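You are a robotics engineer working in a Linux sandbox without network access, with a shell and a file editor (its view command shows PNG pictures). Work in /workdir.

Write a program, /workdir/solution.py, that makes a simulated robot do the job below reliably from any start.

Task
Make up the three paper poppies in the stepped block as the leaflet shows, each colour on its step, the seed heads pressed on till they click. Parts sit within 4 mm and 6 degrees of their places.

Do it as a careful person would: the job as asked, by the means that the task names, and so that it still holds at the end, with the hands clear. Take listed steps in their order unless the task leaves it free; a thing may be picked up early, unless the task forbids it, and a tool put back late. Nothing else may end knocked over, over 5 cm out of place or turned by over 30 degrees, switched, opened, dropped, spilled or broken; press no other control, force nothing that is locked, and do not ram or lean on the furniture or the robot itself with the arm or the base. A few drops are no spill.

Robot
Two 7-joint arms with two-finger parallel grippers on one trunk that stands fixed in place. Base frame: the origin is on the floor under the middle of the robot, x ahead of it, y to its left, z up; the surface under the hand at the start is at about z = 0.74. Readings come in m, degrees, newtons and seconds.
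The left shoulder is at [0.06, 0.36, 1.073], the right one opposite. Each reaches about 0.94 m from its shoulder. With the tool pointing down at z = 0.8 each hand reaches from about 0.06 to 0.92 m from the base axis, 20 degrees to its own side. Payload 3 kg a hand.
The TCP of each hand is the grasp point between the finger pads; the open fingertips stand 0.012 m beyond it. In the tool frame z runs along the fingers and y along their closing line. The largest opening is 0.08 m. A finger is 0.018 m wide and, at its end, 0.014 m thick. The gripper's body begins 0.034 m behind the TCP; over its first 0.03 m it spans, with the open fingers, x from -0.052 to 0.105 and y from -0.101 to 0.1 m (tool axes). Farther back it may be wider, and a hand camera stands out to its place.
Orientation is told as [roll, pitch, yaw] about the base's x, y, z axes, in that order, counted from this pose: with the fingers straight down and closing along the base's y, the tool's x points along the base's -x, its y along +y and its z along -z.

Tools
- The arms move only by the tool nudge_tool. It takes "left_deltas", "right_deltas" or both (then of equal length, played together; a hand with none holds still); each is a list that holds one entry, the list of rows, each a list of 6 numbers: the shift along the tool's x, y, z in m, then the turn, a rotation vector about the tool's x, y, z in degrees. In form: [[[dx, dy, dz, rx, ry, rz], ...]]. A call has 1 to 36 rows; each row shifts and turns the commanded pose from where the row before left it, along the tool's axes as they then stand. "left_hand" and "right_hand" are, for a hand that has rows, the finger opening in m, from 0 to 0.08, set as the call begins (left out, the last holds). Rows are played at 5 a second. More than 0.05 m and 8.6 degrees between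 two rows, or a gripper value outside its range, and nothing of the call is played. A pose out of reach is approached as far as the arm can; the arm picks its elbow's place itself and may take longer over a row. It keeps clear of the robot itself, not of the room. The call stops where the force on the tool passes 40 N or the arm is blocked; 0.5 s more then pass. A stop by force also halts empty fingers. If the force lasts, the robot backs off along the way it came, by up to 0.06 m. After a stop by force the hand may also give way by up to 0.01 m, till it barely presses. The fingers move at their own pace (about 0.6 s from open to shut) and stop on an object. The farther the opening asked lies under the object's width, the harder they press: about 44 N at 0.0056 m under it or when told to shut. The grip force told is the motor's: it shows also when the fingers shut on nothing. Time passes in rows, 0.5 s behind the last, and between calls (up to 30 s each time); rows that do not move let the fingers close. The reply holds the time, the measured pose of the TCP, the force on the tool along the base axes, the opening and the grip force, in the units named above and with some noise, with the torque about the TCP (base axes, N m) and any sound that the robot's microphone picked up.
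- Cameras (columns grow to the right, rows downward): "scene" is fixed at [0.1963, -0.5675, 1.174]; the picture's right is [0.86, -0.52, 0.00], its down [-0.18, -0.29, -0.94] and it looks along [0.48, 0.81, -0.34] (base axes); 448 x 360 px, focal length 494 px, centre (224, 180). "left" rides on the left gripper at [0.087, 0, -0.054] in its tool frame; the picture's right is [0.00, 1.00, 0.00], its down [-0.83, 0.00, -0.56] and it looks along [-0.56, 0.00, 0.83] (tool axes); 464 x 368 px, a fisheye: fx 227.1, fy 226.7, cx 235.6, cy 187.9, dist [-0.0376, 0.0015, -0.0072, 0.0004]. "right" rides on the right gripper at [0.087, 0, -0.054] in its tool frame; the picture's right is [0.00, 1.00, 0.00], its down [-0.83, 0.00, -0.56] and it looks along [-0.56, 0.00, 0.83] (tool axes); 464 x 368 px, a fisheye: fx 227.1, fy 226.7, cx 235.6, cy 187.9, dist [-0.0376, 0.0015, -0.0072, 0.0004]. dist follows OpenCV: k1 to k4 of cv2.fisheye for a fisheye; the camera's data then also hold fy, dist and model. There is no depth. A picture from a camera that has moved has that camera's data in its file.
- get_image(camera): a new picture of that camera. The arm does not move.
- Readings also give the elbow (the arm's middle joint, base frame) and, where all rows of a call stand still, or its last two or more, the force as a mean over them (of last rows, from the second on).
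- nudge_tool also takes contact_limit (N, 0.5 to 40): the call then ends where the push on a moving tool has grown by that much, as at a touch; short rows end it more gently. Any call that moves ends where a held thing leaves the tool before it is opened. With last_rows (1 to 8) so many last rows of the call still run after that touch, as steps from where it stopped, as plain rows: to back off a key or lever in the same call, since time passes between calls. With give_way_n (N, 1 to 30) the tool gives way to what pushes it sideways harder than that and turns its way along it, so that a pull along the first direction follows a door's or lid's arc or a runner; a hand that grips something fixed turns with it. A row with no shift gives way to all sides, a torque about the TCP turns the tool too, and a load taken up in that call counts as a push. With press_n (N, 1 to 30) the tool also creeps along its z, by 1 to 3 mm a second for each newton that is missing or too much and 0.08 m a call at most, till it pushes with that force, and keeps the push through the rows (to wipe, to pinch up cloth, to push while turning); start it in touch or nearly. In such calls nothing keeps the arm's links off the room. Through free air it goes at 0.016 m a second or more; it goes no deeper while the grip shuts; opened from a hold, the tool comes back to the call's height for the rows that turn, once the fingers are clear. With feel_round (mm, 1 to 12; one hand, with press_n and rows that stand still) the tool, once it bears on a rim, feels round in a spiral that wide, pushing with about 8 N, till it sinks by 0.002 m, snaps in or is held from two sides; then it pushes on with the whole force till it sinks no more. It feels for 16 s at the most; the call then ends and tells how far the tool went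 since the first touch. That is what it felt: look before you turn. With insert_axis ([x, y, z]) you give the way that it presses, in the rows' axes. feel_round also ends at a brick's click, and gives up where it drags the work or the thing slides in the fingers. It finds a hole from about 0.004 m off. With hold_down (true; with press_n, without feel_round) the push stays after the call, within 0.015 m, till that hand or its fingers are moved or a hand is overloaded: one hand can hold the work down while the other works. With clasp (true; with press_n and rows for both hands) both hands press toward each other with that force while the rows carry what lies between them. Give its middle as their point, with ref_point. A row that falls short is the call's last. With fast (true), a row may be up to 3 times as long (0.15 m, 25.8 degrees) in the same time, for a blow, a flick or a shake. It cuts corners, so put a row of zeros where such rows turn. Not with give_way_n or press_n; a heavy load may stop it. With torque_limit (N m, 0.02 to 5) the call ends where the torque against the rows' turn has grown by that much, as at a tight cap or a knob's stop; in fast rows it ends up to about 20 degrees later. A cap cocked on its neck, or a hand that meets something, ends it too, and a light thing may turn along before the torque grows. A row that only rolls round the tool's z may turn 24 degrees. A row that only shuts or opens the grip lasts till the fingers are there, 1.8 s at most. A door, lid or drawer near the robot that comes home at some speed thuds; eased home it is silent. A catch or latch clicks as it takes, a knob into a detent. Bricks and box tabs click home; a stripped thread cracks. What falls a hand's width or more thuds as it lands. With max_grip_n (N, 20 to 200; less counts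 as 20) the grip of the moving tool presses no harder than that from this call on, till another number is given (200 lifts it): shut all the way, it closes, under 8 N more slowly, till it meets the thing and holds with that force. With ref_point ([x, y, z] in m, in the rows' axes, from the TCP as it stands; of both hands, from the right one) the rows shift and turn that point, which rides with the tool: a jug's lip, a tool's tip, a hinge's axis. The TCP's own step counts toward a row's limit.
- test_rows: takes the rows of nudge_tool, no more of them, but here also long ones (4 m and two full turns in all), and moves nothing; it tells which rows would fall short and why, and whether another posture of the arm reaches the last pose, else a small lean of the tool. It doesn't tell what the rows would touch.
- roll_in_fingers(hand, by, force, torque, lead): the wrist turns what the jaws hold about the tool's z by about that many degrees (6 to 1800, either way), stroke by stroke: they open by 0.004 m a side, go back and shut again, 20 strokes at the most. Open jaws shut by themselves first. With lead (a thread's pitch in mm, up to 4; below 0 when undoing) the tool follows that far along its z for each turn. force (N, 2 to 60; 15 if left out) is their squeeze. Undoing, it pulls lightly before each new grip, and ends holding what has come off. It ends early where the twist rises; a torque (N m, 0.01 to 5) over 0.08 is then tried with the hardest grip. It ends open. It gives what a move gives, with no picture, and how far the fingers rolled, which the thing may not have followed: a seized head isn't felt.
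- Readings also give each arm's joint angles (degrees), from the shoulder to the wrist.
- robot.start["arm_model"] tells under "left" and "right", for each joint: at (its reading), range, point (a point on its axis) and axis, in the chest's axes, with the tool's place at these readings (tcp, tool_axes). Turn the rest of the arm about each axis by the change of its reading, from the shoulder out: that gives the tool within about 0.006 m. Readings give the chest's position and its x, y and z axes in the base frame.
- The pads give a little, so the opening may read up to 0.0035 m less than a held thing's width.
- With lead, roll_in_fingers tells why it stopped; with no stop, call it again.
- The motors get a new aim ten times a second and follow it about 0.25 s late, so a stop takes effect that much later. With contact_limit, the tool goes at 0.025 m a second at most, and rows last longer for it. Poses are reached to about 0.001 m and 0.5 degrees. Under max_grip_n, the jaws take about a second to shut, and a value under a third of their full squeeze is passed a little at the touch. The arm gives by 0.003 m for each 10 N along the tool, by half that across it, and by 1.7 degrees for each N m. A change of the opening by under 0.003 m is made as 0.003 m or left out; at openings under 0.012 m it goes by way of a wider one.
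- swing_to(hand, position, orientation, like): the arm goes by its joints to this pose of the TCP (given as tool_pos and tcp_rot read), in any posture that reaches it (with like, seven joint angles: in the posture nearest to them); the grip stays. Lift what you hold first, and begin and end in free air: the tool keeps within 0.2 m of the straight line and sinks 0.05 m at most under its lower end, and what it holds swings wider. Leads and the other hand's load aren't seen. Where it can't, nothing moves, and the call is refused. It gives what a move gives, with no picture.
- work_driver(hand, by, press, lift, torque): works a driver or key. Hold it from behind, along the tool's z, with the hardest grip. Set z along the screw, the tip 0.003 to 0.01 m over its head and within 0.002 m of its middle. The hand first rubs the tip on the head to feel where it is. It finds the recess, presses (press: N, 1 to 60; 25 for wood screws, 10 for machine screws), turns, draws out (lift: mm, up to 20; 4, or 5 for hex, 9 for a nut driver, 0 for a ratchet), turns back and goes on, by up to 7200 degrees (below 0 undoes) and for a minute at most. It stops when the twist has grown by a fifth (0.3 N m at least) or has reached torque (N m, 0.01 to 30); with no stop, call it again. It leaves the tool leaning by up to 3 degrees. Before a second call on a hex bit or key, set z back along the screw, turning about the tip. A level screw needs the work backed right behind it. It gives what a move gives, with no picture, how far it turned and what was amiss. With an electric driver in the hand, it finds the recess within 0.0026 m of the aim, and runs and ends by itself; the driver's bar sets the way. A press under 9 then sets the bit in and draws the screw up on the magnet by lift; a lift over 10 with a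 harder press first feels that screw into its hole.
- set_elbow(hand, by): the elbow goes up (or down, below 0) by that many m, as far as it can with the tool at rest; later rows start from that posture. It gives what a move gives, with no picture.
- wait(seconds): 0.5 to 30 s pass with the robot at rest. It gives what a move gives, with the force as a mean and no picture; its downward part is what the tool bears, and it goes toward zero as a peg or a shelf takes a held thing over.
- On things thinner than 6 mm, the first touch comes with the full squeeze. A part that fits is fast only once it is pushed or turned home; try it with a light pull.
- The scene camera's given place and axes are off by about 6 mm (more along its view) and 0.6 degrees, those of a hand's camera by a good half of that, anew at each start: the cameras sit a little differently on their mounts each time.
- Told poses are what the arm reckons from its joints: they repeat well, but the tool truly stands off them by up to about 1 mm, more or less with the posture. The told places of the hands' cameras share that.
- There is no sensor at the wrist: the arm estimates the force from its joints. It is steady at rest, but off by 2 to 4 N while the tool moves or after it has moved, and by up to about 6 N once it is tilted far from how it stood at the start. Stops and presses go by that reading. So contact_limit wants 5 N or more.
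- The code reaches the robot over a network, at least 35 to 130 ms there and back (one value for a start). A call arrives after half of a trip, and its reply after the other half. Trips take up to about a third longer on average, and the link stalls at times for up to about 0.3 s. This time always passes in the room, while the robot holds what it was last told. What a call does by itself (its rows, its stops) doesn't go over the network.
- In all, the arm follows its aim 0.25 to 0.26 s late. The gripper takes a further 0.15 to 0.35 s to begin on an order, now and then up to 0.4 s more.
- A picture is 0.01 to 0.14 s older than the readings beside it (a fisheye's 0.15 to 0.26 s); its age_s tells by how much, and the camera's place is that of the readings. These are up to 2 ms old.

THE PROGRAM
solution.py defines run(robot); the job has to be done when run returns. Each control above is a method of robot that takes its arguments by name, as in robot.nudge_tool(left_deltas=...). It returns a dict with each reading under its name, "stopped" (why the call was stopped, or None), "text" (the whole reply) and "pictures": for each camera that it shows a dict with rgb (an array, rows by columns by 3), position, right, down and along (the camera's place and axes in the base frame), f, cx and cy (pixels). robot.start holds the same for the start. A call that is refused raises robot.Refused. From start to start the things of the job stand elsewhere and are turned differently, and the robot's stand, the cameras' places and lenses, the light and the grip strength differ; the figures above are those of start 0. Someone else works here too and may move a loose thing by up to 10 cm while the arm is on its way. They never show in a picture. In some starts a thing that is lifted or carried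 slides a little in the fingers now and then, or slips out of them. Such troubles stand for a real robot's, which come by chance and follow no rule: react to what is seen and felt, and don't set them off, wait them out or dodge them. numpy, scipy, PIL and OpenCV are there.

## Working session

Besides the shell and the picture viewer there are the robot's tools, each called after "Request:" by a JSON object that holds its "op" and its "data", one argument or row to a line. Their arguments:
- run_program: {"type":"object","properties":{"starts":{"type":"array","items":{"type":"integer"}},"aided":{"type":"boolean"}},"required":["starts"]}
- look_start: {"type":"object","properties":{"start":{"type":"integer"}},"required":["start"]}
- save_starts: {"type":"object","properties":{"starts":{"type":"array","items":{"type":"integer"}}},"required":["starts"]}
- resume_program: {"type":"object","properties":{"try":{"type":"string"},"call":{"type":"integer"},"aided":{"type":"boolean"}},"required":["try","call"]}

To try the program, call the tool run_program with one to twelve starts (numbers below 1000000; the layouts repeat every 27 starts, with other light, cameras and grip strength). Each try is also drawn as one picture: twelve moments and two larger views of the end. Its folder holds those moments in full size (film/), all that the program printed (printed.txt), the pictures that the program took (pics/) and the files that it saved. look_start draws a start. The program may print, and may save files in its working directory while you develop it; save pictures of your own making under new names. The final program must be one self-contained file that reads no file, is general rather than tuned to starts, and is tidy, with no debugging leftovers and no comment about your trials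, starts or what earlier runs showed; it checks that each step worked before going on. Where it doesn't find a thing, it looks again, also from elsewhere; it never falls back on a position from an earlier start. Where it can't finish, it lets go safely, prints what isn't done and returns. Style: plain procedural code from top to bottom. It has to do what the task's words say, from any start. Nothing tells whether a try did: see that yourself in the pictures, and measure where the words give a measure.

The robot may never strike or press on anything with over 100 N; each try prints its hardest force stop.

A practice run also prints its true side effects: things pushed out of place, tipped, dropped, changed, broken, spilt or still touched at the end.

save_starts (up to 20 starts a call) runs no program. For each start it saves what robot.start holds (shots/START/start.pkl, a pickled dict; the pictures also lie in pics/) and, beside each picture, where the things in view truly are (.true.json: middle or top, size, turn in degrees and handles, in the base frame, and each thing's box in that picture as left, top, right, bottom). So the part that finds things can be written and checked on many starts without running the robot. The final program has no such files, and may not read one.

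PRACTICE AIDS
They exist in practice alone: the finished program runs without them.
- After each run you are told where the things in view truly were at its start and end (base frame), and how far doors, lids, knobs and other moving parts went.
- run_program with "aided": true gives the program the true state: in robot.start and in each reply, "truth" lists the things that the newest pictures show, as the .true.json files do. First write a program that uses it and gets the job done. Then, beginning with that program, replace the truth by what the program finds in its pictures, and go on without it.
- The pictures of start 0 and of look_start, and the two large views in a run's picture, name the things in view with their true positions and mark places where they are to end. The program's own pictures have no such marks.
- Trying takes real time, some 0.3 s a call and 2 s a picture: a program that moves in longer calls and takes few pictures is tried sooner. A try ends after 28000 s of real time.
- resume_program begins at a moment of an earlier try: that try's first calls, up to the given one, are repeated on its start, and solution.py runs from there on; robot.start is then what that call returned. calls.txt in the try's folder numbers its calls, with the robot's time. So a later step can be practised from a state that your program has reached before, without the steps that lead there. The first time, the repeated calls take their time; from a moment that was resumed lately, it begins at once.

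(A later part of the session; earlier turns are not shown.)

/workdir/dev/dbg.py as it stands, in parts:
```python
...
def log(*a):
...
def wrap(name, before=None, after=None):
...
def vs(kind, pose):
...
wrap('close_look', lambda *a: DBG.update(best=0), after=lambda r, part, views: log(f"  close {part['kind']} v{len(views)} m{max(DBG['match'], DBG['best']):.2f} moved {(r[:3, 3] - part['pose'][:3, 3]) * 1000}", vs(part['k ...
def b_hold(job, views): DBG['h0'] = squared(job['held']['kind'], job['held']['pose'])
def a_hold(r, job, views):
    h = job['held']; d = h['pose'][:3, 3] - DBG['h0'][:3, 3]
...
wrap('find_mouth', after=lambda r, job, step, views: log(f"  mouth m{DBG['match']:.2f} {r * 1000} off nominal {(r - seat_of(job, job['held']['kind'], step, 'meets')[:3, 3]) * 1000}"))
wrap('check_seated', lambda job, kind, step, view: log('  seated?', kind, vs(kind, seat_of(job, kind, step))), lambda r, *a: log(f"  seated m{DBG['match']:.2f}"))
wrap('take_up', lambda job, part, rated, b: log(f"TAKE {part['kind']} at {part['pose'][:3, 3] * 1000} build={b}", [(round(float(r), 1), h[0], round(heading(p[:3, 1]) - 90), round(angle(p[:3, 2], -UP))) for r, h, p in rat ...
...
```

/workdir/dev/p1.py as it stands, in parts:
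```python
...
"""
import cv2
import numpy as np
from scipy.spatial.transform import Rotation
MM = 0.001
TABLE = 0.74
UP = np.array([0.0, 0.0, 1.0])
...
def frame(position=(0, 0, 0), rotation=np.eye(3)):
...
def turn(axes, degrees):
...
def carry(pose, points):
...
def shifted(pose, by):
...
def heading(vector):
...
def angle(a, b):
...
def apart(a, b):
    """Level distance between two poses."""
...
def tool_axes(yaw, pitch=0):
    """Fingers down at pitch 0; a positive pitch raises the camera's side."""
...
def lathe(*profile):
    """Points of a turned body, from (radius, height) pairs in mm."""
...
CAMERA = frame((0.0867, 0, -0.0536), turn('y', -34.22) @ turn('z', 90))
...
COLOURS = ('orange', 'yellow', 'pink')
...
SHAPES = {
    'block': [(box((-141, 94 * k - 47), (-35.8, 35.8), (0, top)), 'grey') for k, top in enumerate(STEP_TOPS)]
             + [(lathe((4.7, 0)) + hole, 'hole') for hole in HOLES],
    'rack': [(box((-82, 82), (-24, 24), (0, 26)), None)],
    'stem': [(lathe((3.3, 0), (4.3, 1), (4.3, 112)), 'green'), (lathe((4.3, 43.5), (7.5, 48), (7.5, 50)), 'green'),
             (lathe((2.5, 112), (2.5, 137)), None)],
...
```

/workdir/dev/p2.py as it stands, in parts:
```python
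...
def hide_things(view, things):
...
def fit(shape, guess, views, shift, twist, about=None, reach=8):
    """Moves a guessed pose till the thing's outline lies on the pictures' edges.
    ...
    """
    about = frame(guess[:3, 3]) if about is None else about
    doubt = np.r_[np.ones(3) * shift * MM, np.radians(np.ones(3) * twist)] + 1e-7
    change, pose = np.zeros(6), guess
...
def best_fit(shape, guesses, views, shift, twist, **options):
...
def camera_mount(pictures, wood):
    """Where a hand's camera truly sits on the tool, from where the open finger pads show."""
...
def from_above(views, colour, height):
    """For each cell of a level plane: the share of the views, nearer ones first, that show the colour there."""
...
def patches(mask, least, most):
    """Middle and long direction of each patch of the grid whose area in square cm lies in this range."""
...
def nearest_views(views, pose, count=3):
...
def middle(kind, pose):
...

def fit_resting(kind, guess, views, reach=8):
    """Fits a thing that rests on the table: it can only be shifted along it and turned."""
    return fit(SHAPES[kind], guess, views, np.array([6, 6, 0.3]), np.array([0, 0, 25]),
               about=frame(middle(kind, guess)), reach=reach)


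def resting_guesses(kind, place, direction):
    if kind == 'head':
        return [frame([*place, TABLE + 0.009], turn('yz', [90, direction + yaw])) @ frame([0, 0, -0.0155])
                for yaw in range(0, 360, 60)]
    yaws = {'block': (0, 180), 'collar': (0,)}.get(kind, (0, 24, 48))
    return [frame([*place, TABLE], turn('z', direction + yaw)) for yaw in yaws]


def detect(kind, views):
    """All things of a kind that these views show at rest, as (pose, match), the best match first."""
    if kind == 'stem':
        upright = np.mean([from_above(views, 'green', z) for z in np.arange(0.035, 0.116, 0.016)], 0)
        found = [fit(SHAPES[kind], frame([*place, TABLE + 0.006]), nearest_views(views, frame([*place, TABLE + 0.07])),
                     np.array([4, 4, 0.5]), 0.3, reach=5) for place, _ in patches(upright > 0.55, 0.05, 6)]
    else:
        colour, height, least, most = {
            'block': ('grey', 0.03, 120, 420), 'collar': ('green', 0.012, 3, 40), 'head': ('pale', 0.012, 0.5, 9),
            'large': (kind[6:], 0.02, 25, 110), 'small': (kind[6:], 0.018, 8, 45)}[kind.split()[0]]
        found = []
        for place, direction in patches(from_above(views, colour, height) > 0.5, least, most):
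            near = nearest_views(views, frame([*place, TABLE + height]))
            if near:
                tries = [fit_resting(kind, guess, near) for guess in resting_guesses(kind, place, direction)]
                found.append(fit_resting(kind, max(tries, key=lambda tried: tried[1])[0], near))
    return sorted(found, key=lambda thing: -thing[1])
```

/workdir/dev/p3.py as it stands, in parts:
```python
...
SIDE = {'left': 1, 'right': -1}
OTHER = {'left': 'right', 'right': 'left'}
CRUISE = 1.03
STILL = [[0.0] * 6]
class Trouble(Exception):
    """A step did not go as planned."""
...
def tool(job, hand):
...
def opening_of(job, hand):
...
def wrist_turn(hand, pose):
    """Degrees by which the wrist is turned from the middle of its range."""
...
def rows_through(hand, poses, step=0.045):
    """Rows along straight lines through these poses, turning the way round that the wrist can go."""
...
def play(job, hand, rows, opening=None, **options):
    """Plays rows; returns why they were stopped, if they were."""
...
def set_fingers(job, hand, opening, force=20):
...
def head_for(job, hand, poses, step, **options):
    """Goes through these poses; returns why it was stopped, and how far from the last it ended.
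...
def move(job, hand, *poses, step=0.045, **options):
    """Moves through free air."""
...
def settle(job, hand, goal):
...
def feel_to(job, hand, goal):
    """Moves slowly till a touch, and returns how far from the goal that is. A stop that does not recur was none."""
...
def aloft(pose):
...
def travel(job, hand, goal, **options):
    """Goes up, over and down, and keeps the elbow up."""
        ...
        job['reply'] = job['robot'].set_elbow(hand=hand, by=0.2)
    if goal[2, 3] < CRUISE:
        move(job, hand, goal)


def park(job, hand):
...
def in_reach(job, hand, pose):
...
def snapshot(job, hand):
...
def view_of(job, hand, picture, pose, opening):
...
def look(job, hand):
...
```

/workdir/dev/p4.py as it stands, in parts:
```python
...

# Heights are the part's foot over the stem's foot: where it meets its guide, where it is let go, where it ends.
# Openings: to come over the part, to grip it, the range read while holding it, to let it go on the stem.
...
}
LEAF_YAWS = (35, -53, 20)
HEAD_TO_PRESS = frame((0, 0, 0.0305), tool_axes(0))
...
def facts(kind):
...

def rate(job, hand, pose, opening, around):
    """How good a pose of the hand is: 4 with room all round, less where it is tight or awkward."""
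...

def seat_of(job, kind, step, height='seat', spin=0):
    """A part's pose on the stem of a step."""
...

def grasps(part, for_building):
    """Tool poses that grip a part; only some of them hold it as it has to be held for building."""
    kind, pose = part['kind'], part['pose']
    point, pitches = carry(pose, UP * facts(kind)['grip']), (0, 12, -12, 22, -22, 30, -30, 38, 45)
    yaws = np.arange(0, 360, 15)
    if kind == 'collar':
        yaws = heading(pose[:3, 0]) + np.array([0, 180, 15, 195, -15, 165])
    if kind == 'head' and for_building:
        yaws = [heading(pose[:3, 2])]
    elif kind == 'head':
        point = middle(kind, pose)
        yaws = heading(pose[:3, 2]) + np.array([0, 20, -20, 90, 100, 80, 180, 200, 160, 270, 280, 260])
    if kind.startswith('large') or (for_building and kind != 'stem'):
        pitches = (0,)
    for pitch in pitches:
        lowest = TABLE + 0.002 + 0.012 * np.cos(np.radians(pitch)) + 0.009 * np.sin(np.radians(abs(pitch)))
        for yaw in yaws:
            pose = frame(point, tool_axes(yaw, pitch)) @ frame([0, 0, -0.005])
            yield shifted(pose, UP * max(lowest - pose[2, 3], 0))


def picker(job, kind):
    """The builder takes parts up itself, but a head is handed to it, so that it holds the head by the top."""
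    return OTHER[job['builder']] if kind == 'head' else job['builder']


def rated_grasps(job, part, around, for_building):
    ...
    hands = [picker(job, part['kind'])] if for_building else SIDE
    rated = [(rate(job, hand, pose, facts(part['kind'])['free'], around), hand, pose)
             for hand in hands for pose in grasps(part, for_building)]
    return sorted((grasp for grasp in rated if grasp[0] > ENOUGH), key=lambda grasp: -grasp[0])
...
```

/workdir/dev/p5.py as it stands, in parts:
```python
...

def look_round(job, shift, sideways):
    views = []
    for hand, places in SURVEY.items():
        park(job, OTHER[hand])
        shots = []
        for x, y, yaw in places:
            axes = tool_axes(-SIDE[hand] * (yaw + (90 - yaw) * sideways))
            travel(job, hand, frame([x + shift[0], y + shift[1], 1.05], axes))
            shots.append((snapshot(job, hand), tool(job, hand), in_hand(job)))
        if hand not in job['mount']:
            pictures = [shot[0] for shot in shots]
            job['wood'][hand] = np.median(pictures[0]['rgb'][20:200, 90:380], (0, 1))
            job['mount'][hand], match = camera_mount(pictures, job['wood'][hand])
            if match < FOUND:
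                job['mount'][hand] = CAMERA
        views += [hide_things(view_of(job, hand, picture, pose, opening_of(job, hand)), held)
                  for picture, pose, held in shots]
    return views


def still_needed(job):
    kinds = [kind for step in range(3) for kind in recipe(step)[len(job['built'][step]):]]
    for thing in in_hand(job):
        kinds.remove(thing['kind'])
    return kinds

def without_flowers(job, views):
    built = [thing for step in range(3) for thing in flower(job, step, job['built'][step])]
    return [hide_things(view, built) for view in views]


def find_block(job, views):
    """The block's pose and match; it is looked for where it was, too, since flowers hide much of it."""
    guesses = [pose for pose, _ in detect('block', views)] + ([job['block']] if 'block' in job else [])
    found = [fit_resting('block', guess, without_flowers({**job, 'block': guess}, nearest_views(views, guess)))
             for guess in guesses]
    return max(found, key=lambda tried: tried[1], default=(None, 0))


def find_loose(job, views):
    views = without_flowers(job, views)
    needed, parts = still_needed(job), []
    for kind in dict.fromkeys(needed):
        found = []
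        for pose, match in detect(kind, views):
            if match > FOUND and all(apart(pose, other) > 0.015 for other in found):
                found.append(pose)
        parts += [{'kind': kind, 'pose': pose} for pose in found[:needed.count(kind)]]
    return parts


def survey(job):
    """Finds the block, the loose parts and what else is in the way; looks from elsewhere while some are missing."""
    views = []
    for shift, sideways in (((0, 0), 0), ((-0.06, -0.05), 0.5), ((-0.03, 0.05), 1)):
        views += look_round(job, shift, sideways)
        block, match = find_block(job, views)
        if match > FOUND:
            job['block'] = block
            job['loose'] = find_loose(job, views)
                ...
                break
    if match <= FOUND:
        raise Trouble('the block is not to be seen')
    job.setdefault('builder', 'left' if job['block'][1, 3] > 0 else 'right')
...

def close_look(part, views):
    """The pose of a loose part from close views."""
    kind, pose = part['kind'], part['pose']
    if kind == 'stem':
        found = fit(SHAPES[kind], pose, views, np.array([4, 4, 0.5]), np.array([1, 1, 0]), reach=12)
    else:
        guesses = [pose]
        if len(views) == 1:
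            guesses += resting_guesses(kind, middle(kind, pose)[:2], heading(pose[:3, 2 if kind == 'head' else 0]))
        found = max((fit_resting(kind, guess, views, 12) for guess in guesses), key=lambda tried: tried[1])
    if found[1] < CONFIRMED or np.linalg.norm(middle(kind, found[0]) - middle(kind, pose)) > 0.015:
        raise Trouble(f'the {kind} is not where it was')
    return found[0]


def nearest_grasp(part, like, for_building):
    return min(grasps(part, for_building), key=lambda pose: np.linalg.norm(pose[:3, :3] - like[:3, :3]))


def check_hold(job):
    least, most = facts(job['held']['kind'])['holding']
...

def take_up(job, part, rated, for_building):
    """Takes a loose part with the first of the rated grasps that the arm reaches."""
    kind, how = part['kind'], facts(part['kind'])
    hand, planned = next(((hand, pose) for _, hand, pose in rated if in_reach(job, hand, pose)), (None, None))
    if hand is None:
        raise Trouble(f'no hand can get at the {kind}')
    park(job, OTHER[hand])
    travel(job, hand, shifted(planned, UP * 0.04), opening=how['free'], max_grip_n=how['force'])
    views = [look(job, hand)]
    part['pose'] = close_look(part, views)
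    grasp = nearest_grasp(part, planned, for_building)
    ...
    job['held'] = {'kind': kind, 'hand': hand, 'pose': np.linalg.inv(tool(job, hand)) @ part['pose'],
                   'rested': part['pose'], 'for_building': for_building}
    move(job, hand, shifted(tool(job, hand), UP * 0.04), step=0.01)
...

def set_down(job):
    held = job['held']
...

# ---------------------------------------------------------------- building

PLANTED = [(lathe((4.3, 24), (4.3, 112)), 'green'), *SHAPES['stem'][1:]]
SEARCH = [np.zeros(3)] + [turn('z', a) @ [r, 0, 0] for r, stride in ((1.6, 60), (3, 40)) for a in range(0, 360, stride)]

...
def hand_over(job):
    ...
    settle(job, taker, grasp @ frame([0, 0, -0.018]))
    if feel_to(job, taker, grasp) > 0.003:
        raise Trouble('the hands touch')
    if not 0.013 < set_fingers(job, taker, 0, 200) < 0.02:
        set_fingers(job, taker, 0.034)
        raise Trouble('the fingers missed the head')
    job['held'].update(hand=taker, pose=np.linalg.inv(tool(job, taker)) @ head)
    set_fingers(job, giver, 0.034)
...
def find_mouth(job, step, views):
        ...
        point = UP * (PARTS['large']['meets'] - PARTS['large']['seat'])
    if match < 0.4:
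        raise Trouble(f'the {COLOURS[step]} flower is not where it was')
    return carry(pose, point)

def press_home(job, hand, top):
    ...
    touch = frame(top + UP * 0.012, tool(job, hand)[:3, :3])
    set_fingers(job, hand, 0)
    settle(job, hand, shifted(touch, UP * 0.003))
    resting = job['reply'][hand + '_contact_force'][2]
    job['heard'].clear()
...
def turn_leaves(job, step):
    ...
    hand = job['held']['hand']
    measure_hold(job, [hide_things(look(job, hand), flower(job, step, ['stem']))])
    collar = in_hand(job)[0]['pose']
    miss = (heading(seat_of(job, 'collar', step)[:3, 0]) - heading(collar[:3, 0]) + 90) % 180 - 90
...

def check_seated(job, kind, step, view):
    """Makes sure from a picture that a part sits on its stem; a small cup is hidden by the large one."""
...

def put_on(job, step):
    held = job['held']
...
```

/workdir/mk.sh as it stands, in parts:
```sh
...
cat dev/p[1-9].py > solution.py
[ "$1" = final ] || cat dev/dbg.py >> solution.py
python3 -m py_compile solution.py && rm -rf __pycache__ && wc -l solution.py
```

```bash
cd /workdir && python3 - <<'EOF'
def edit(f,*pairs):
    p=open(f).read()
    for a,b in pairs:
        assert p.count(a)==1,(f,a,p.count(a))
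        p=p.replace(a,b)
    open(f,'w').write(p)
def between(f,a,b,new):
    p=open(f).read();i=p.index(a);j=p.index(b,i) if b else len(p)
    open(f,'w').write(p[:i]+new+p[j:])
edit('dev/p1.py',("lathe((3.3, 0), (4.3, 1), (4.3, 112))","lathe((3.8, 0), (4.3, 0.5), (4.3, 112))"))
edit('dev/p2.py',("    about = frame(guess[:3, 3]) if about is None else about\n","    if not views:\n        return guess, 0\n    about = frame(guess[:3, 3]) if about is None else about\n"))
between('dev/p2.py','def fit_resting','def resting_guesses','''def fit_resting(kind, guess, views, reach=8):
    """Fits a thing that rests on the table, or a stem in the rack: it can only be shifted along it and turned."""
    if kind == 'stem':
        return fit(SHAPES[kind], guess, views, np.array([4, 4, 0.5]), np.array([0.5, 0.5, 0]), reach=reach)
    return fit(SHAPES[kind], guess, views, np.array([6, 6, 0.3]), np.array([0, 0, 25]),
               about=frame(middle(kind, guess)), reach=reach)


''')
between('dev/p2.py','def resting_guesses',None,'''def resting_guesses(kind, place, direction):
    if kind == 'stem':
        return [frame([*place, TABLE + 0.006])]
    if kind == 'head':
        return [frame([*place, TABLE + 0.009], turn('yz', [90, direction + yaw])) @ frame([0, 0, -0.0155])
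                for yaw in range(0, 360, 60)]
    yaws = {'block': (0, 180), 'collar': (0,)}.get(kind, (0, 24, 48))
    return [frame([*place, TABLE], turn('z', direction + yaw)) for yaw in yaws]


def detect(kind, views, known=()):
    """All things of a kind that these views show at rest, as (pose, match), the best match first.

    They are looked for where their colour shows, and at the known poses.
    """
    colour, heights, least, most = {
        'block': ('grey', [0.03], 120, 420), 'stem': ('green', np.arange(0.035, 0.116, 0.016), 0.05, 6),
        'collar': ('green', [0.012], 3, 40), 'head': ('pale', [0.012], 0.5, 9),
        'large': (kind[6:], [0.02], 25, 110), 'small': (kind[6:], [0.018], 8, 45)}[kind.split()[0]]
    shown = np.mean([from_above(views, colour, height) for height in heights], 0) > 0.53
    found = []
    for guesses in [[pose] for pose in known] + [resting_guesses(kind, *patch) for patch in patches(shown, least, most)]:
        near = nearest_views(views, shifted(guesses[0], UP * np.mean(heights)))
        best = max((fit_resting(kind, guess, near, 6) for guess in guesses), key=lambda tried: tried[1])
        found.append(fit_resting(kind, best[0], near, 6))
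    return sorted(found, key=lambda thing: -thing[1])


''')
edit('dev/p3.py',('''    if goal[2, 3] < CRUISE:
        move(job, hand, goal)
''','''    if goal[2, 3] < CRUISE:
        move(job, hand, goal, **({'contact_limit': 12} if crowding(job, hand, goal, 0.03) > 0.3 else {'step': 0.03}))
'''))
between('dev/p4.py','def rate(','def seat_of','''def spots(hand, pose, opening):
    """Heights and cells of points all over the hand and the forearm."""
    points = np.vstack([carry(pose, hand_points(opening)), forearm(hand, pose)[0]])
    return points[:, 2] - TABLE, tuple(cells(points).T)


def crowding(job, hand, pose, opening):
    """0 where the hand is far from all unknown things, more the deeper it comes among them."""
    height, at = spots(hand, pose, opening)
    return sum((height < level[at]).mean() ** 0.5 for level in job['unknown'])


def rate(job, hand, pose, opening, around):
    """How good a pose of the hand is: 4 with room all round, less where it is tight or awkward."""
    slack = min(forearm(hand, pose)[1], forearm(hand, aloft(pose))[1] + 0.004)
    twist = abs(wrist_turn(hand, pose))
    if slack < 0.002 or twist > 150 or carry(pose, BODY)[:, 2].min() < TABLE + 0.005:
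        return -np.inf
    height, at = spots(hand, pose, opening)
    room = sum((height > level[at]).all() for level in around)
    if not room:
        return -np.inf
    return (room - 4 * crowding(job, hand, pose, opening) - angle(pose[:3, 2], -UP) / 40 - (twist / 150) ** 4
            - 0.004 / slack)


''')
between('dev/p4.py','def grasps(','def picker','''def grasps(part, for_building):
    """(tool pose, drawback) for the ways to grip a part; only some of them hold it as building needs."""
    kind, pose = part['kind'], part['pose']
    point, pitches = carry(pose, UP * facts(kind)['grip']), (0, 12, -12, 22, -22, 30, -30, 38, 45)
    yaws = np.arange(0, 360, 15)
    if kind == 'collar':
        yaws = heading(pose[:3, 0]) + np.array([0, 180, 15, 195, -15, 165])
    if kind == 'collar' and not for_building:
        for yaw in (45, 70, 90, 110, 135, 225, 250, 270, 290, 315):
            yield frame(point + UP * 0.013, tool_axes(heading(pose[:3, 0]) + yaw)), 2
    if kind == 'head' and for_building:
        yaws = [heading(pose[:3, 2])]
    elif kind == 'head':
        point = middle(kind, pose)
        yaws = heading(pose[:3, 2]) + np.array([0, 20, -20, 90, 100, 80, 180, 200, 160, 270, 280, 260])
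    if kind.startswith('large') or (for_building and kind != 'stem'):
        pitches = (0,)
    for pitch in pitches:
        lowest = TABLE + 0.002 + 0.012 * np.cos(np.radians(pitch)) + 0.009 * np.sin(np.radians(abs(pitch)))
        for yaw in yaws:
            pose = frame(point, tool_axes(yaw, pitch)) @ frame([0, 0, -0.005])
            yield shifted(pose, UP * max(lowest - pose[2, 3], 0)), 0


''')
edit('dev/p4.py',('''    rated = [(rate(job, hand, pose, facts(part['kind'])['free'], around), hand, pose)
             for hand in hands for pose in grasps(part, for_building)]''','''    rated = [(rate(job, hand, pose, facts(part['kind'])['free'], around) - drawback, hand, pose)
             for hand in hands for pose, drawback in grasps(part, for_building)]'''))
between('dev/p4.py','# Heights are','LEAF_YAWS','''# Heights of the part's foot over the stem's foot: where it meets its guide, where the fit gets tight,
# where it is let go and where it ends. Play: how far off it may be there.
# Openings: to come over the part, to grip it, the range read while holding it, to let it go on the stem.
PARTS = {
    'stem': dict(meets=0.024, tight=0.024, let_go=0.0005, seat=0, play=0.0012, spins=range(0, 360, 15),
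                 grip=0.106, force=40, free=0.022, shut=0, holding=(0.005, 0.0095), loose=0.022),
    'collar': dict(meets=0.137, tight=0.112, let_go=0.090, seat=0.050, play=0.0009, spins=(0, 180),
                   grip=0.014, force=20, free=0.032, shut=0, holding=(0.012, 0.020), loose=0.028),
    'large': dict(meets=0.137, tight=0.136, let_go=0.113, seat=0.112, play=0.002, spins=range(36, 360, 72),
                  grip=0.026, force=20, free=0.026, shut=0.0395, holding=(0.033, 0.0385), loose=0.026),
    'small': dict(meets=0.137, tight=0.136, let_go=0.125, seat=0.120, play=0.002, spins=range(0, 360, 90),
                  grip=0.024, force=20, free=0.072, shut=0, holding=(0.042, 0.056), loose=0.058),
    'head': dict(meets=0.137, tight=0.136, let_go=0.131, seat=0.128, play=0.0015, spins=range(0, 360, 15),
                 grip=0.0045, force=25, free=0.044, shut=0, holding=(0.014, 0.033), loose=0.022),
}
''')

between('dev/p5.py','def look_round','def still_needed','''def look_round(job, shift, sideways):
    """Views from both hands all over the table; a hand that holds a part stays that much higher."""
    views = []
    for hand, places in SURVEY.items():
        park(job, OTHER[hand])
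        held = job['held'] if job['held'] and job['held']['hand'] == hand else None
        lift = facts(held['kind'])['grip'] if held else 0
        shots = []
        for x, y, yaw in places:
            axes = tool_axes(-SIDE[hand] * (yaw + (90 - yaw) * sideways))
            travel(job, hand, frame([x + shift[0] - 0.5 * lift, y + shift[1], 1.05 + lift], axes))
            shots.append((snapshot(job, hand), tool(job, hand), in_hand(job)))
        if hand not in job['mount']:
            pictures = [shot[0] for shot in shots]
            job['wood'][hand] = np.median(pictures[0]['rgb'][20:200, 90:380], (0, 1))
            job['mount'][hand], match = camera_mount(pictures, job['wood'][hand])
            if match < FOUND:
                job['mount'][hand] = CAMERA
        views += [hide_things(view_of(job, hand, picture, pose, opening_of(job, hand)), things)
                  for picture, pose, things in shots]
    return views


''')
between('dev/p5.py','def without_flowers','def survey','''def without_flowers(job, views):
    built = [thing for step in range(3) for thing in flower(job, step, job['built'][step])]
    return [hide_things(view, built) for view in views]


def find_block(job, views):
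    """The block's pose, or None. It is looked for first where it was, since flowers hide much of it."""
    guesses = [pose for pose, _ in detect('block', views) if pose[0, 3] > 0.35]
    if 'block' in job:
        guesses = [job['block']] + [pose for pose in guesses if apart(pose, job['block']) < 0.15]
    for guess in guesses:
        pose, match = fit_resting('block', guess, without_flowers({**job, 'block': guess}, nearest_views(views, guess)))
        if match > FOUND:
            return pose
    return None


def find_loose(job, views):
    views = without_flowers(job, views)
    needed, parts = still_needed(job), []
    for kind in dict.fromkeys(needed):
        found = []
        for pose, match in detect(kind, views, [part['pose'] for part in job['loose'] if part['kind'] == kind]):
            if match > FOUND and all(apart(pose, other) > 0.015 for other in found):
                found.append(pose)
        parts += [{'kind': kind, 'pose': pose} for pose in found[:needed.count(kind)]]
    return parts


''')
edit('dev/p5.py',('''        block, match = find_block(job, views)
        if match > FOUND:
''','''        block = find_block(job, views)
        if block is not None:
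'''),('''    if match <= FOUND:
        raise Trouble('the block is not''','''    if block is None:
        raise Trouble('the block is not'''))
between('dev/p5.py','def close_look','def check_hold','''def close_look(part, views):
    """The pose of a loose part from close views."""
    kind, pose = part['kind'], part['pose']
    guesses = [pose]
    if len(views) == 1:
        guesses += resting_guesses(kind, middle(kind, pose)[:2], heading(pose[:3, 2 if kind == 'head' else 0]))
    found, match = max((fit_resting(kind, guess, views, 12) for guess in guesses), key=lambda tried: tried[1])
    if match < CONFIRMED or np.linalg.norm(middle(kind, found) - middle(kind, pose)) > 0.015:
        raise Trouble(f'the {kind} is not where it was')
    return found


def nearest_grasp(part, like, for_building):
    return min((pose for pose, _ in grasps(part, for_building)),
               key=lambda pose: np.linalg.norm(pose[:3, :3] - like[:3, :3]))


''')
between('dev/p5.py','def take_up','    travel(job, hand, shifted(planned','''def take_up(job, part, rated, for_building):
    """Takes a loose part with the first of the rated grasps that the arm reaches; the hand stays empty if none."""
    kind, how = part['kind'], facts(part['kind'])
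    for _, hand, planned in rated[:12]:
        park(job, OTHER[hand])
        if in_reach(job, hand, planned):
            break
    else:
        return
''')
between('dev/p5.py','def set_down','# ---------------------------------------------------------------- building','''def let_go(job, spot):
    """Lowers the held part till the tool is at this pose, and leaves it there."""
    hand, how = job['held']['hand'], facts(job['held']['kind'])
    park(job, OTHER[hand])
    travel(job, hand, shifted(spot, UP * 0.03))
    check_hold(job)
    if feel_to(job, hand, shifted(spot, UP * 0.001)) > 0.012:
        job['surveyed'] = False
        raise Trouble('the spot is not free')
    set_fingers(job, hand, how['free'])
    job['held'] = None
    move(job, hand, shifted(spot, UP * 0.045), step=0.015)


def set_down(job):
    held = job['held']
    spot = free_spot(job, held['hand'], {'kind': held['kind'], 'pose': held['rested']}, held['pose'])
    let_go(job, spot)
    part = {'kind': held['kind'], 'pose': spot @ held['pose']}
    job['loose'].append(part)
    part['pose'] = close_look(part, [look(job, held['hand'])])


def relocate(job, part):
    job['moves'][part['kind']] += 1
    take_up(job, part, rated_grasps(job, part, surroundings(things_there(job, part)), False), False)
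    if job['held']:
        set_down(job)


def make_room(job, kind):
    """Moves the parts to free spots that could not be taken up well where they lie."""
    for part in list(job['loose']):
        if job['moves'][part['kind']] < 6 and should_move(job, part, part['kind'] == kind):
            relocate(job, part)


def fetch(job, kind, step):
    """Takes up the handiest part of a kind for building; if none can be taken so, moves one."""
    choices = [(part, building_grasps(job, part, step)) for part in job['loose'] if part['kind'] == kind]
    if not choices:
        raise Trouble(f'no {kind} is to be seen')
    choices.sort(key=lambda choice: -choice[1][0][0] if choice[1] else np.inf)
    for part, rated in choices:
        pose = part['pose']
        take_up(job, part, rated, True)
        if job['held'] or part['pose'] is not pose:
            return
    if kind != 'stem':
        relocate(job, choices[0][0])


''')
edit('dev/p5.py',('''SEARCH = [np.zeros(3)] + [turn('z', a) @ [r, 0, 0] for r, stride in ((1.6, 60), (3, 40)) for a in range(0, 360, stride)]''',
'''SEARCH = [turn('z', 137.5 * k) @ [0.7 * k ** 0.4, 0, 0] for k in (0, *range(14))]'''),
('''    if match < 0.4:
        raise Trouble(f'the {COLOURS[step]} flower is not where it was')''','''    if match < 0.4:
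        job['surveyed'] = False
        raise Trouble(f'the {COLOURS[step]} flower is not where it was')'''),
('''    measure_hold(job, [hide_things(look(job, hand), flower(job, step, ['stem']))])
    collar = in_hand(job)[0]['pose']''','''    collar = in_hand(job)[0]['pose']'''))
between('dev/p5.py','def put_on',None,'''def bring(job, goal):
    """Brings the held part to a pose. The wrist sticks a little, so what is left is made up by shifts alone."""
    hand = job['held']['hand']
    move(job, hand, goal @ np.linalg.inv(job['held']['pose']), step=0.01)
    for _ in range(3):
        miss = goal[:3, 3] - in_hand(job)[0]['pose'][:3, 3]
        if np.linalg.norm(miss * [1, 1, 0.3]) > 0.4 * MM:
            move(job, hand, shifted(job['aim'][hand], miss))


def slip_on(job, mouth):
    """Tries to lower the held part from over its mouth to where it is let go; returns whether it got there.

    At the tight place it is only pushed 4 mm on, which the arm's give turns into a light touch if it is off.
    """
    held = job['held']
    hand, how = held['hand'], facts(held['kind'])
    for height, feeling in ((how['tight'] + 0.003, True), (how['tight'] - 0.004, False), (how['let_go'], True)):
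        below = mouth[2] + height - how['meets'] - in_hand(job)[0]['pose'][2, 3]
        goal = shifted(job['aim'][hand], UP * below)
        if below < -0.002 and feeling:
            feel_to(job, hand, goal)
        elif below < -0.002:
            play(job, hand, rows_through(hand, [job['aim'][hand], goal], 0.002) + STILL * 2)
            job['aim'][hand] = goal
        if in_hand(job)[0]['pose'][2, 3] > mouth[2] + height - how['meets'] + (0.004 if feeling else 0.002):
            return False
    return True


def put_on(job, step):
    held = job['held']
    kind, hand, how = held['kind'], held['hand'], facts(held['kind'])
    rating, spin = best_spin(job, kind, step, held['pose'], surroundings(things_there(job, but_step=step)))
    if rating == -np.inf:
        held['for_building'] = kind in ('stem', 'head')
        raise Trouble(f'the hand cannot bring the {kind} to its place')
    entry = seat_of(job, kind, step, 'meets', spin)
    over = shifted(entry, UP * 0.026) @ np.linalg.inv(squared(kind, held['pose']))
    park(job, OTHER[hand])
    travel(job, hand, over @ frame([0, -0.025, 0]))
    views = [look(job, hand)]
    move(job, hand, over @ frame([0, 0.025, 0]))
    views.append(look(job, hand))
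    check_hold(job)
    measure_hold(job, views)
    views = [hide_things(view, [{'kind': kind, 'pose': view['tool'] @ held['pose']}]) for view in views]
    mouth = find_mouth(job, step, views)
    move(job, hand, frame(mouth + UP * 0.015, entry[:3, :3]) @ np.linalg.inv(held['pose']))
    height = 0.003
    for offset in np.multiply(SEARCH, how['play']):
        bring(job, frame(mouth + offset + UP * height, entry[:3, :3]))
        if slip_on(job, mouth):
            break
        stuck = in_hand(job)[0]['pose'][2, 3] - mouth[2]
        tight = how['tight'] - how['meets']
        if abs(stuck - tight) < 0.004:
            held['pose'] = shifted(held['pose'], (tight - stuck) * UP @ tool(job, hand)[:3, :3])
        height = max(stuck, tight) + 0.003
        move(job, hand, shifted(tool(job, hand), UP * 0.02), step=0.01)
        check_hold(job)
        measure_hold(job, [look(job, hand)], 0.3)
    else:
        raise Trouble(f'the {kind} does not go on')
    check_hold(job)
    measure_hold(job, [look(job, hand)])
    if np.linalg.norm(in_hand(job)[0]['pose'][:2, 3] - mouth[:2]) > 0.006:
        raise Trouble(f'the {kind} went past its place')
    if kind == 'collar':
        turn_leaves(job, step)
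    set_fingers(job, hand, how['loose'])
    job['held'] = None
    move(job, hand, shifted(tool(job, hand), UP * 0.045), step=0.01)
    check_seated(job, kind, step, look(job, hand))
    job['built'][step].append(kind)
    if kind == 'head':
        top = mouth + UP * (0.0305 + how['seat'] + 0.0015 - how['meets'])
        if not any(press_home(job, hand, top) for _ in range(2)):
            job['undone'].append(f'the head of the {COLOURS[step]} flower did not click')


def add_part(job, kind, step):
    if not job['surveyed']:
        survey(job)
    if job['held'] and not job['held']['for_building']:
        set_down(job)
    for _ in range(3):
        if not job['held']:
            make_room(job, kind)
            fetch(job, kind, step)
    if not job['held']:
        raise Trouble(f'no hand can get at the {kind}')
    if job['held']['hand'] != job['builder']:
        hand_over(job)
    put_on(job, step)


def recover(job):
    """Lifts the hands clear after a trouble. With nothing in hand, the table has to be looked over anew."""
    for hand in SIDE:
        head_for(job, hand, [aloft(tool(job, hand))], 0.015)
    if job['held'] and not holds(job):
        job['held'] = None
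    if not job['held']:
        job['surveyed'] = False


def build(job, kind, step):
    """Adds a part, with new attempts after troubles; returns whether it is on."""
    for _ in range(5):
        try:
            add_part(job, kind, step)
            return True
        except (Trouble, job['robot'].Refused) as trouble:
            print(f'{kind}: {trouble}')
            recover(job)
            if kind in job['built'][step]:
                job['undone'].append(f'the {kind} of the {COLOURS[step]} flower may not be home')
                return True
    return False


def clear_away(job):
    """Puts back what is still held, and takes the hands out of the way."""
    try:
        if job['held']:
            let_go(job, job['held']['taken_at'])
        for hand in SIDE:
            park(job, hand)
    except (Trouble, job['robot'].Refused) as trouble:
        job['undone'].append(f'the hands are not clear: {trouble}')


def run(robot):
    job = {'robot': robot, 'reply': robot.start, 'heard': [], 'mount': {}, 'wood': {}, 'surveyed': False,
           'loose': [], 'fixtures': [], 'unknown': [], 'held': None, 'moves': Counter(), 'built': [[], [], []],
           'undone': []}
    job['aim'] = {hand: tool(job, hand) for hand in SIDE}
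    for layer, step in ((layer, step) for layer in range(5) for step in (2, 1, 0)):
        kind = recipe(step)[layer]
        if not build(job, kind, step):
            job['undone'].append(f'the {kind} of the {COLOURS[step]} flower is not on, nor what comes after it')
            break
    clear_away(job)
    print('Not done: ' + '; '.join(job['undone']) if job['undone'] else 'The three poppies are made up.')
''')
between('dev/p5.py','def check_hold','def take_up','''def holds(job):
    least, most = facts(job['held']['kind'])['holding']
    return least < opening_of(job, job['held']['hand']) < most


def check_hold(job):
    if not holds(job):
        raise Trouble(f"the {job['held']['kind']} is not in the hand")


''')
edit('dev/p5.py',("'rested': part['pose'], 'for_building'","'rested': part['pose'], 'taken_at': tool(job, hand), 'for_building'"))
edit('dev/p1.py',("import cv2\n","from collections import Counter\n\nimport cv2\n"))
open('tmp/ed.py','w').write('''def edit(f,*pairs):
    p=open(f).read()
    for a,b in pairs:
        assert p.count(a)==1,(f,a,p.count(a))
        p=p.replace(a,b)
    open(f,'w').write(p)
def between(f,a,b,new):
    p=open(f).read();i=p.index(a);j=p.index(b,i) if b else len(p)
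    open(f,'w').write(p[:i]+new+p[j:])
''')
EOF
grep -rn "Refused" dev/e*.py dev/lib0.py | head -3
```

```text
(no output)
```

```bash
cd /workdir && python3 - <<'EOF'
exec(open('tmp/ed.py').read())
p=open('dev/p4.py').read().replace('tight=0.136','tight=0.137');open('dev/p4.py','w').write(p)
between('dev/p5.py','def check_seated','def add_part','''def check_seated(job, kind, step):
    """Makes sure from pictures that a part sits on its stem; a small cup is hidden by the large one."""
    kind, hand = recipe(step)[2] if kind.startswith('small') else kind, job['builder']
    shape = {'stem': PLANTED, 'head': SHAPES['head'][1:]}.get(kind, SHAPES[kind])
    seat, above = seat_of(job, kind, step), job['aim'][hand]
    guesses = [seat_of(job, kind, step, spin=spin) for spin in ((0, 24, 48) if 'large' in kind else (0,))]
    for aside in (0, -0.025, 0.025):
        if aside:
            move(job, hand, above @ frame([0, aside, 0]))
        pose, match = best_fit(shape, guesses, [look(job, hand)], np.array([2, 2, 2]), np.array([2, 2, 15]))
        if match > 0.4 and np.linalg.norm(pose[:3, 3] - seat[:3, 3]) < 0.006 and angle(pose[:3, 2], UP) < 8:
            return
    raise Trouble(f'the {kind} does not sit on the {COLOURS[step]} flower')


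def sight(job, step, entry, slide):
    """Measures the held part and finds its mouth, from two places over it."""
    held = job['held']
    hand = held['hand']
    over = shifted(entry, UP * 0.026) @ np.linalg.inv(squared(held['kind'], held['pose']))
    views = []
    for aside in (-0.025, 0.025):
        go = travel if apart(tool(job, hand), over) > 0.03 or tool(job, hand)[2, 3] > CRUISE - 0.01 else move
        go(job, hand, over @ frame([0, aside, 0]))
        views.append(look(job, hand))
    check_hold(job)
    measure_hold(job, views, slide)
    return find_mouth(job, step, [hide_things(view, [{**held, 'pose': view['tool'] @ held['pose']}]) for view in views])


def bring(job, goal):
    """Brings the held part to a pose. The wrist sticks a little, so what is left is made up by shifts alone."""
    hand = job['held']['hand']
    pose = goal @ np.linalg.inv(job['held']['pose'])
    move(job, hand, shifted(pose, UP * 0.015))
    move(job, hand, pose, step=0.01)
    for _ in range(3):
        miss = goal[:3, 3] - in_hand(job)[0]['pose'][:3, 3]
        if np.linalg.norm(miss * [1, 1, 0.3]) > 0.4 * MM:
            move(job, hand, shifted(job['aim'][hand], miss))


def slip_on(job, mouth):
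    """Tries to lower the held part from over its mouth to where it is let go; returns whether it got there.

    At the tight place it is only pushed 4 mm on, which the arm's give turns into a light touch if it is off.
    """
    hand, how = job['held']['hand'], facts(job['held']['kind'])

    def above(height):
        return in_hand(job)[0]['pose'][2, 3] - (mouth[2] - how['meets'] + height)

    def lowered(height):
        return shifted(job['aim'][hand], -UP * above(height))

    if above(how['tight']) > 0.006 and feel_to(job, hand, lowered(how['tight'] + 0.003)) > 0.004:
        return False
    goal = lowered(how['tight'] - 0.004)
    stopped = play(job, hand, rows_through(hand, [job['aim'][hand], goal], 0.002) + STILL * 2)
    job['aim'][hand] = tool(job, hand) if stopped else goal
    if above(how['tight']) > -0.002:
        return False
    feel_to(job, hand, lowered(how['let_go']))
    return above(how['let_go']) < 0.004


def put_on(job, step):
    held = job['held']
    kind, hand, how = held['kind'], held['hand'], facts(held['kind'])
    rating, spin = best_spin(job, kind, step, held['pose'], surroundings(things_there(job, but_step=step)))
    if rating == -np.inf:
        held['for_building'] = kind in ('stem', 'head')
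        raise Trouble(f'the hand cannot bring the {kind} to its place')
    entry, slide = seat_of(job, kind, step, 'meets', spin), 1
    park(job, OTHER[hand])
    for offset in np.multiply(SEARCH, how['play']):
        mouth = sight(job, step, entry, slide)
        bring(job, frame(mouth + offset + UP * 0.003, entry[:3, :3]))
        if slip_on(job, mouth):
            break
        stuck = in_hand(job)[0]['pose'][2, 3] - mouth[2]
        early = stuck - (how['tight'] - how['meets'])
        slide = 1
        if -0.002 < early < 0.008:
            held['pose'], slide = shifted(held['pose'], -early * UP @ tool(job, hand)[:3, :3]), 0.3
        move(job, hand, shifted(tool(job, hand), UP * (0.02 - stuck)), step=0.01)
    else:
        raise Trouble(f'the {kind} does not go on')
    check_hold(job)
    if len(job['built'][step]) < 3:
        measure_hold(job, [look(job, hand)])
        if np.linalg.norm(in_hand(job)[0]['pose'][:2, 3] - mouth[:2]) > 0.006:
            raise Trouble(f'the {kind} went past its place')
    if kind == 'collar':
        turn_leaves(job, step)
    set_fingers(job, hand, how['loose'])
    job['held'] = None
    move(job, hand, shifted(tool(job, hand), UP * 0.045), step=0.01)
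    check_seated(job, kind, step)
    job['built'][step].append(kind)
    if kind == 'head':
        top = mouth + UP * (0.0305 + how['seat'] + 0.0015 - how['meets'])
        if not any(press_home(job, hand, top) for _ in range(2)):
            job['undone'].append(f'the head of the {COLOURS[step]} flower did not click')


''')
edit('dev/p5.py',('def add_part(job, kind, step):','def add_part(job, kind, step, ahead):'),
('''        if not job['held']:
            make_room(job, kind)
            fetch''','''        if not job['held'] and ahead:
            make_room(job, kind)
        if not job['held']:
            fetch'''),
('''    for _ in range(5):
        try:
            add_part(job, kind, step)''','''    for attempt in range(6):
        try:
            add_part(job, kind, step, attempt < 3)'''),
('''    if feel_to(job, taker, grasp) > 0.003:
        raise Trouble('the hands touch')
    if not 0.013 < set_fingers(job, taker, 0, 200) < 0.02:
        set_fingers(job, taker, 0.034)
        raise Trouble('the fingers missed the head')
''','''    if feel_to(job, taker, grasp) > 0.003 or not 0.013 < set_fingers(job, taker, 0, 200) < 0.02:
        set_fingers(job, taker, 0.034)
        move(job, taker, grasp @ frame([0, 0, -0.08]), step=0.02)
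        raise Trouble('the fingers missed the head')
'''),
('''    set_fingers(job, hand, 0)
    settle(job, hand, shifted(touch, UP * 0.003))''','''    set_fingers(job, hand, 0)
    move(job, hand, shifted(touch, UP * 0.02))
    settle(job, hand, shifted(touch, UP * 0.003))'''))
edit('dev/dbg.py',("wrap('check_seated', lambda job, kind, step, view: log('  seated?', kind, vs(kind, seat_of(job, kind, step))), lambda r, *a: log(f\"  seated m{DBG['match']:.2f}\"))",
"wrap('check_seated', after=lambda r, job, kind, step: log(f\"  seated m{DBG['match']:.2f}\", kind, vs(kind, seat_of(job, kind, step))))\n"
"def b_slip(job, mouth):\n    ey = tool(job, 'left')[:3, 1]; DBG['off'] = np.array([np.cross(ey, -UP), ey, UP]) @ (in_hand(job)[0]['pose'][:3, 3] - mouth) * 1000\n"
"wrap('slip_on', b_slip, lambda r, job, mouth: log('  probe', job['held']['kind'].split()[0], r, DBG['off'], 'z %.1f' % ((in_hand(job)[0]['pose'][2, 3] - mouth[2]) * 1000)))"),
("def b_hold(job, views):","def b_hold(job, views, *a):"),("def a_hold(r, job, views):","def a_hold(r, job, views, *a):"))
EOF
./mk.sh && cat tmp/plan.py | sed -n 12,14p
```

```text
1314 solution.py
    return job
def desc(g): return f"{g[0]:.1f}{g[1][0]}/{angle(g[2][:3,2],-UP):.0f}"
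for s in map(int,sys.argv[1:]):
```

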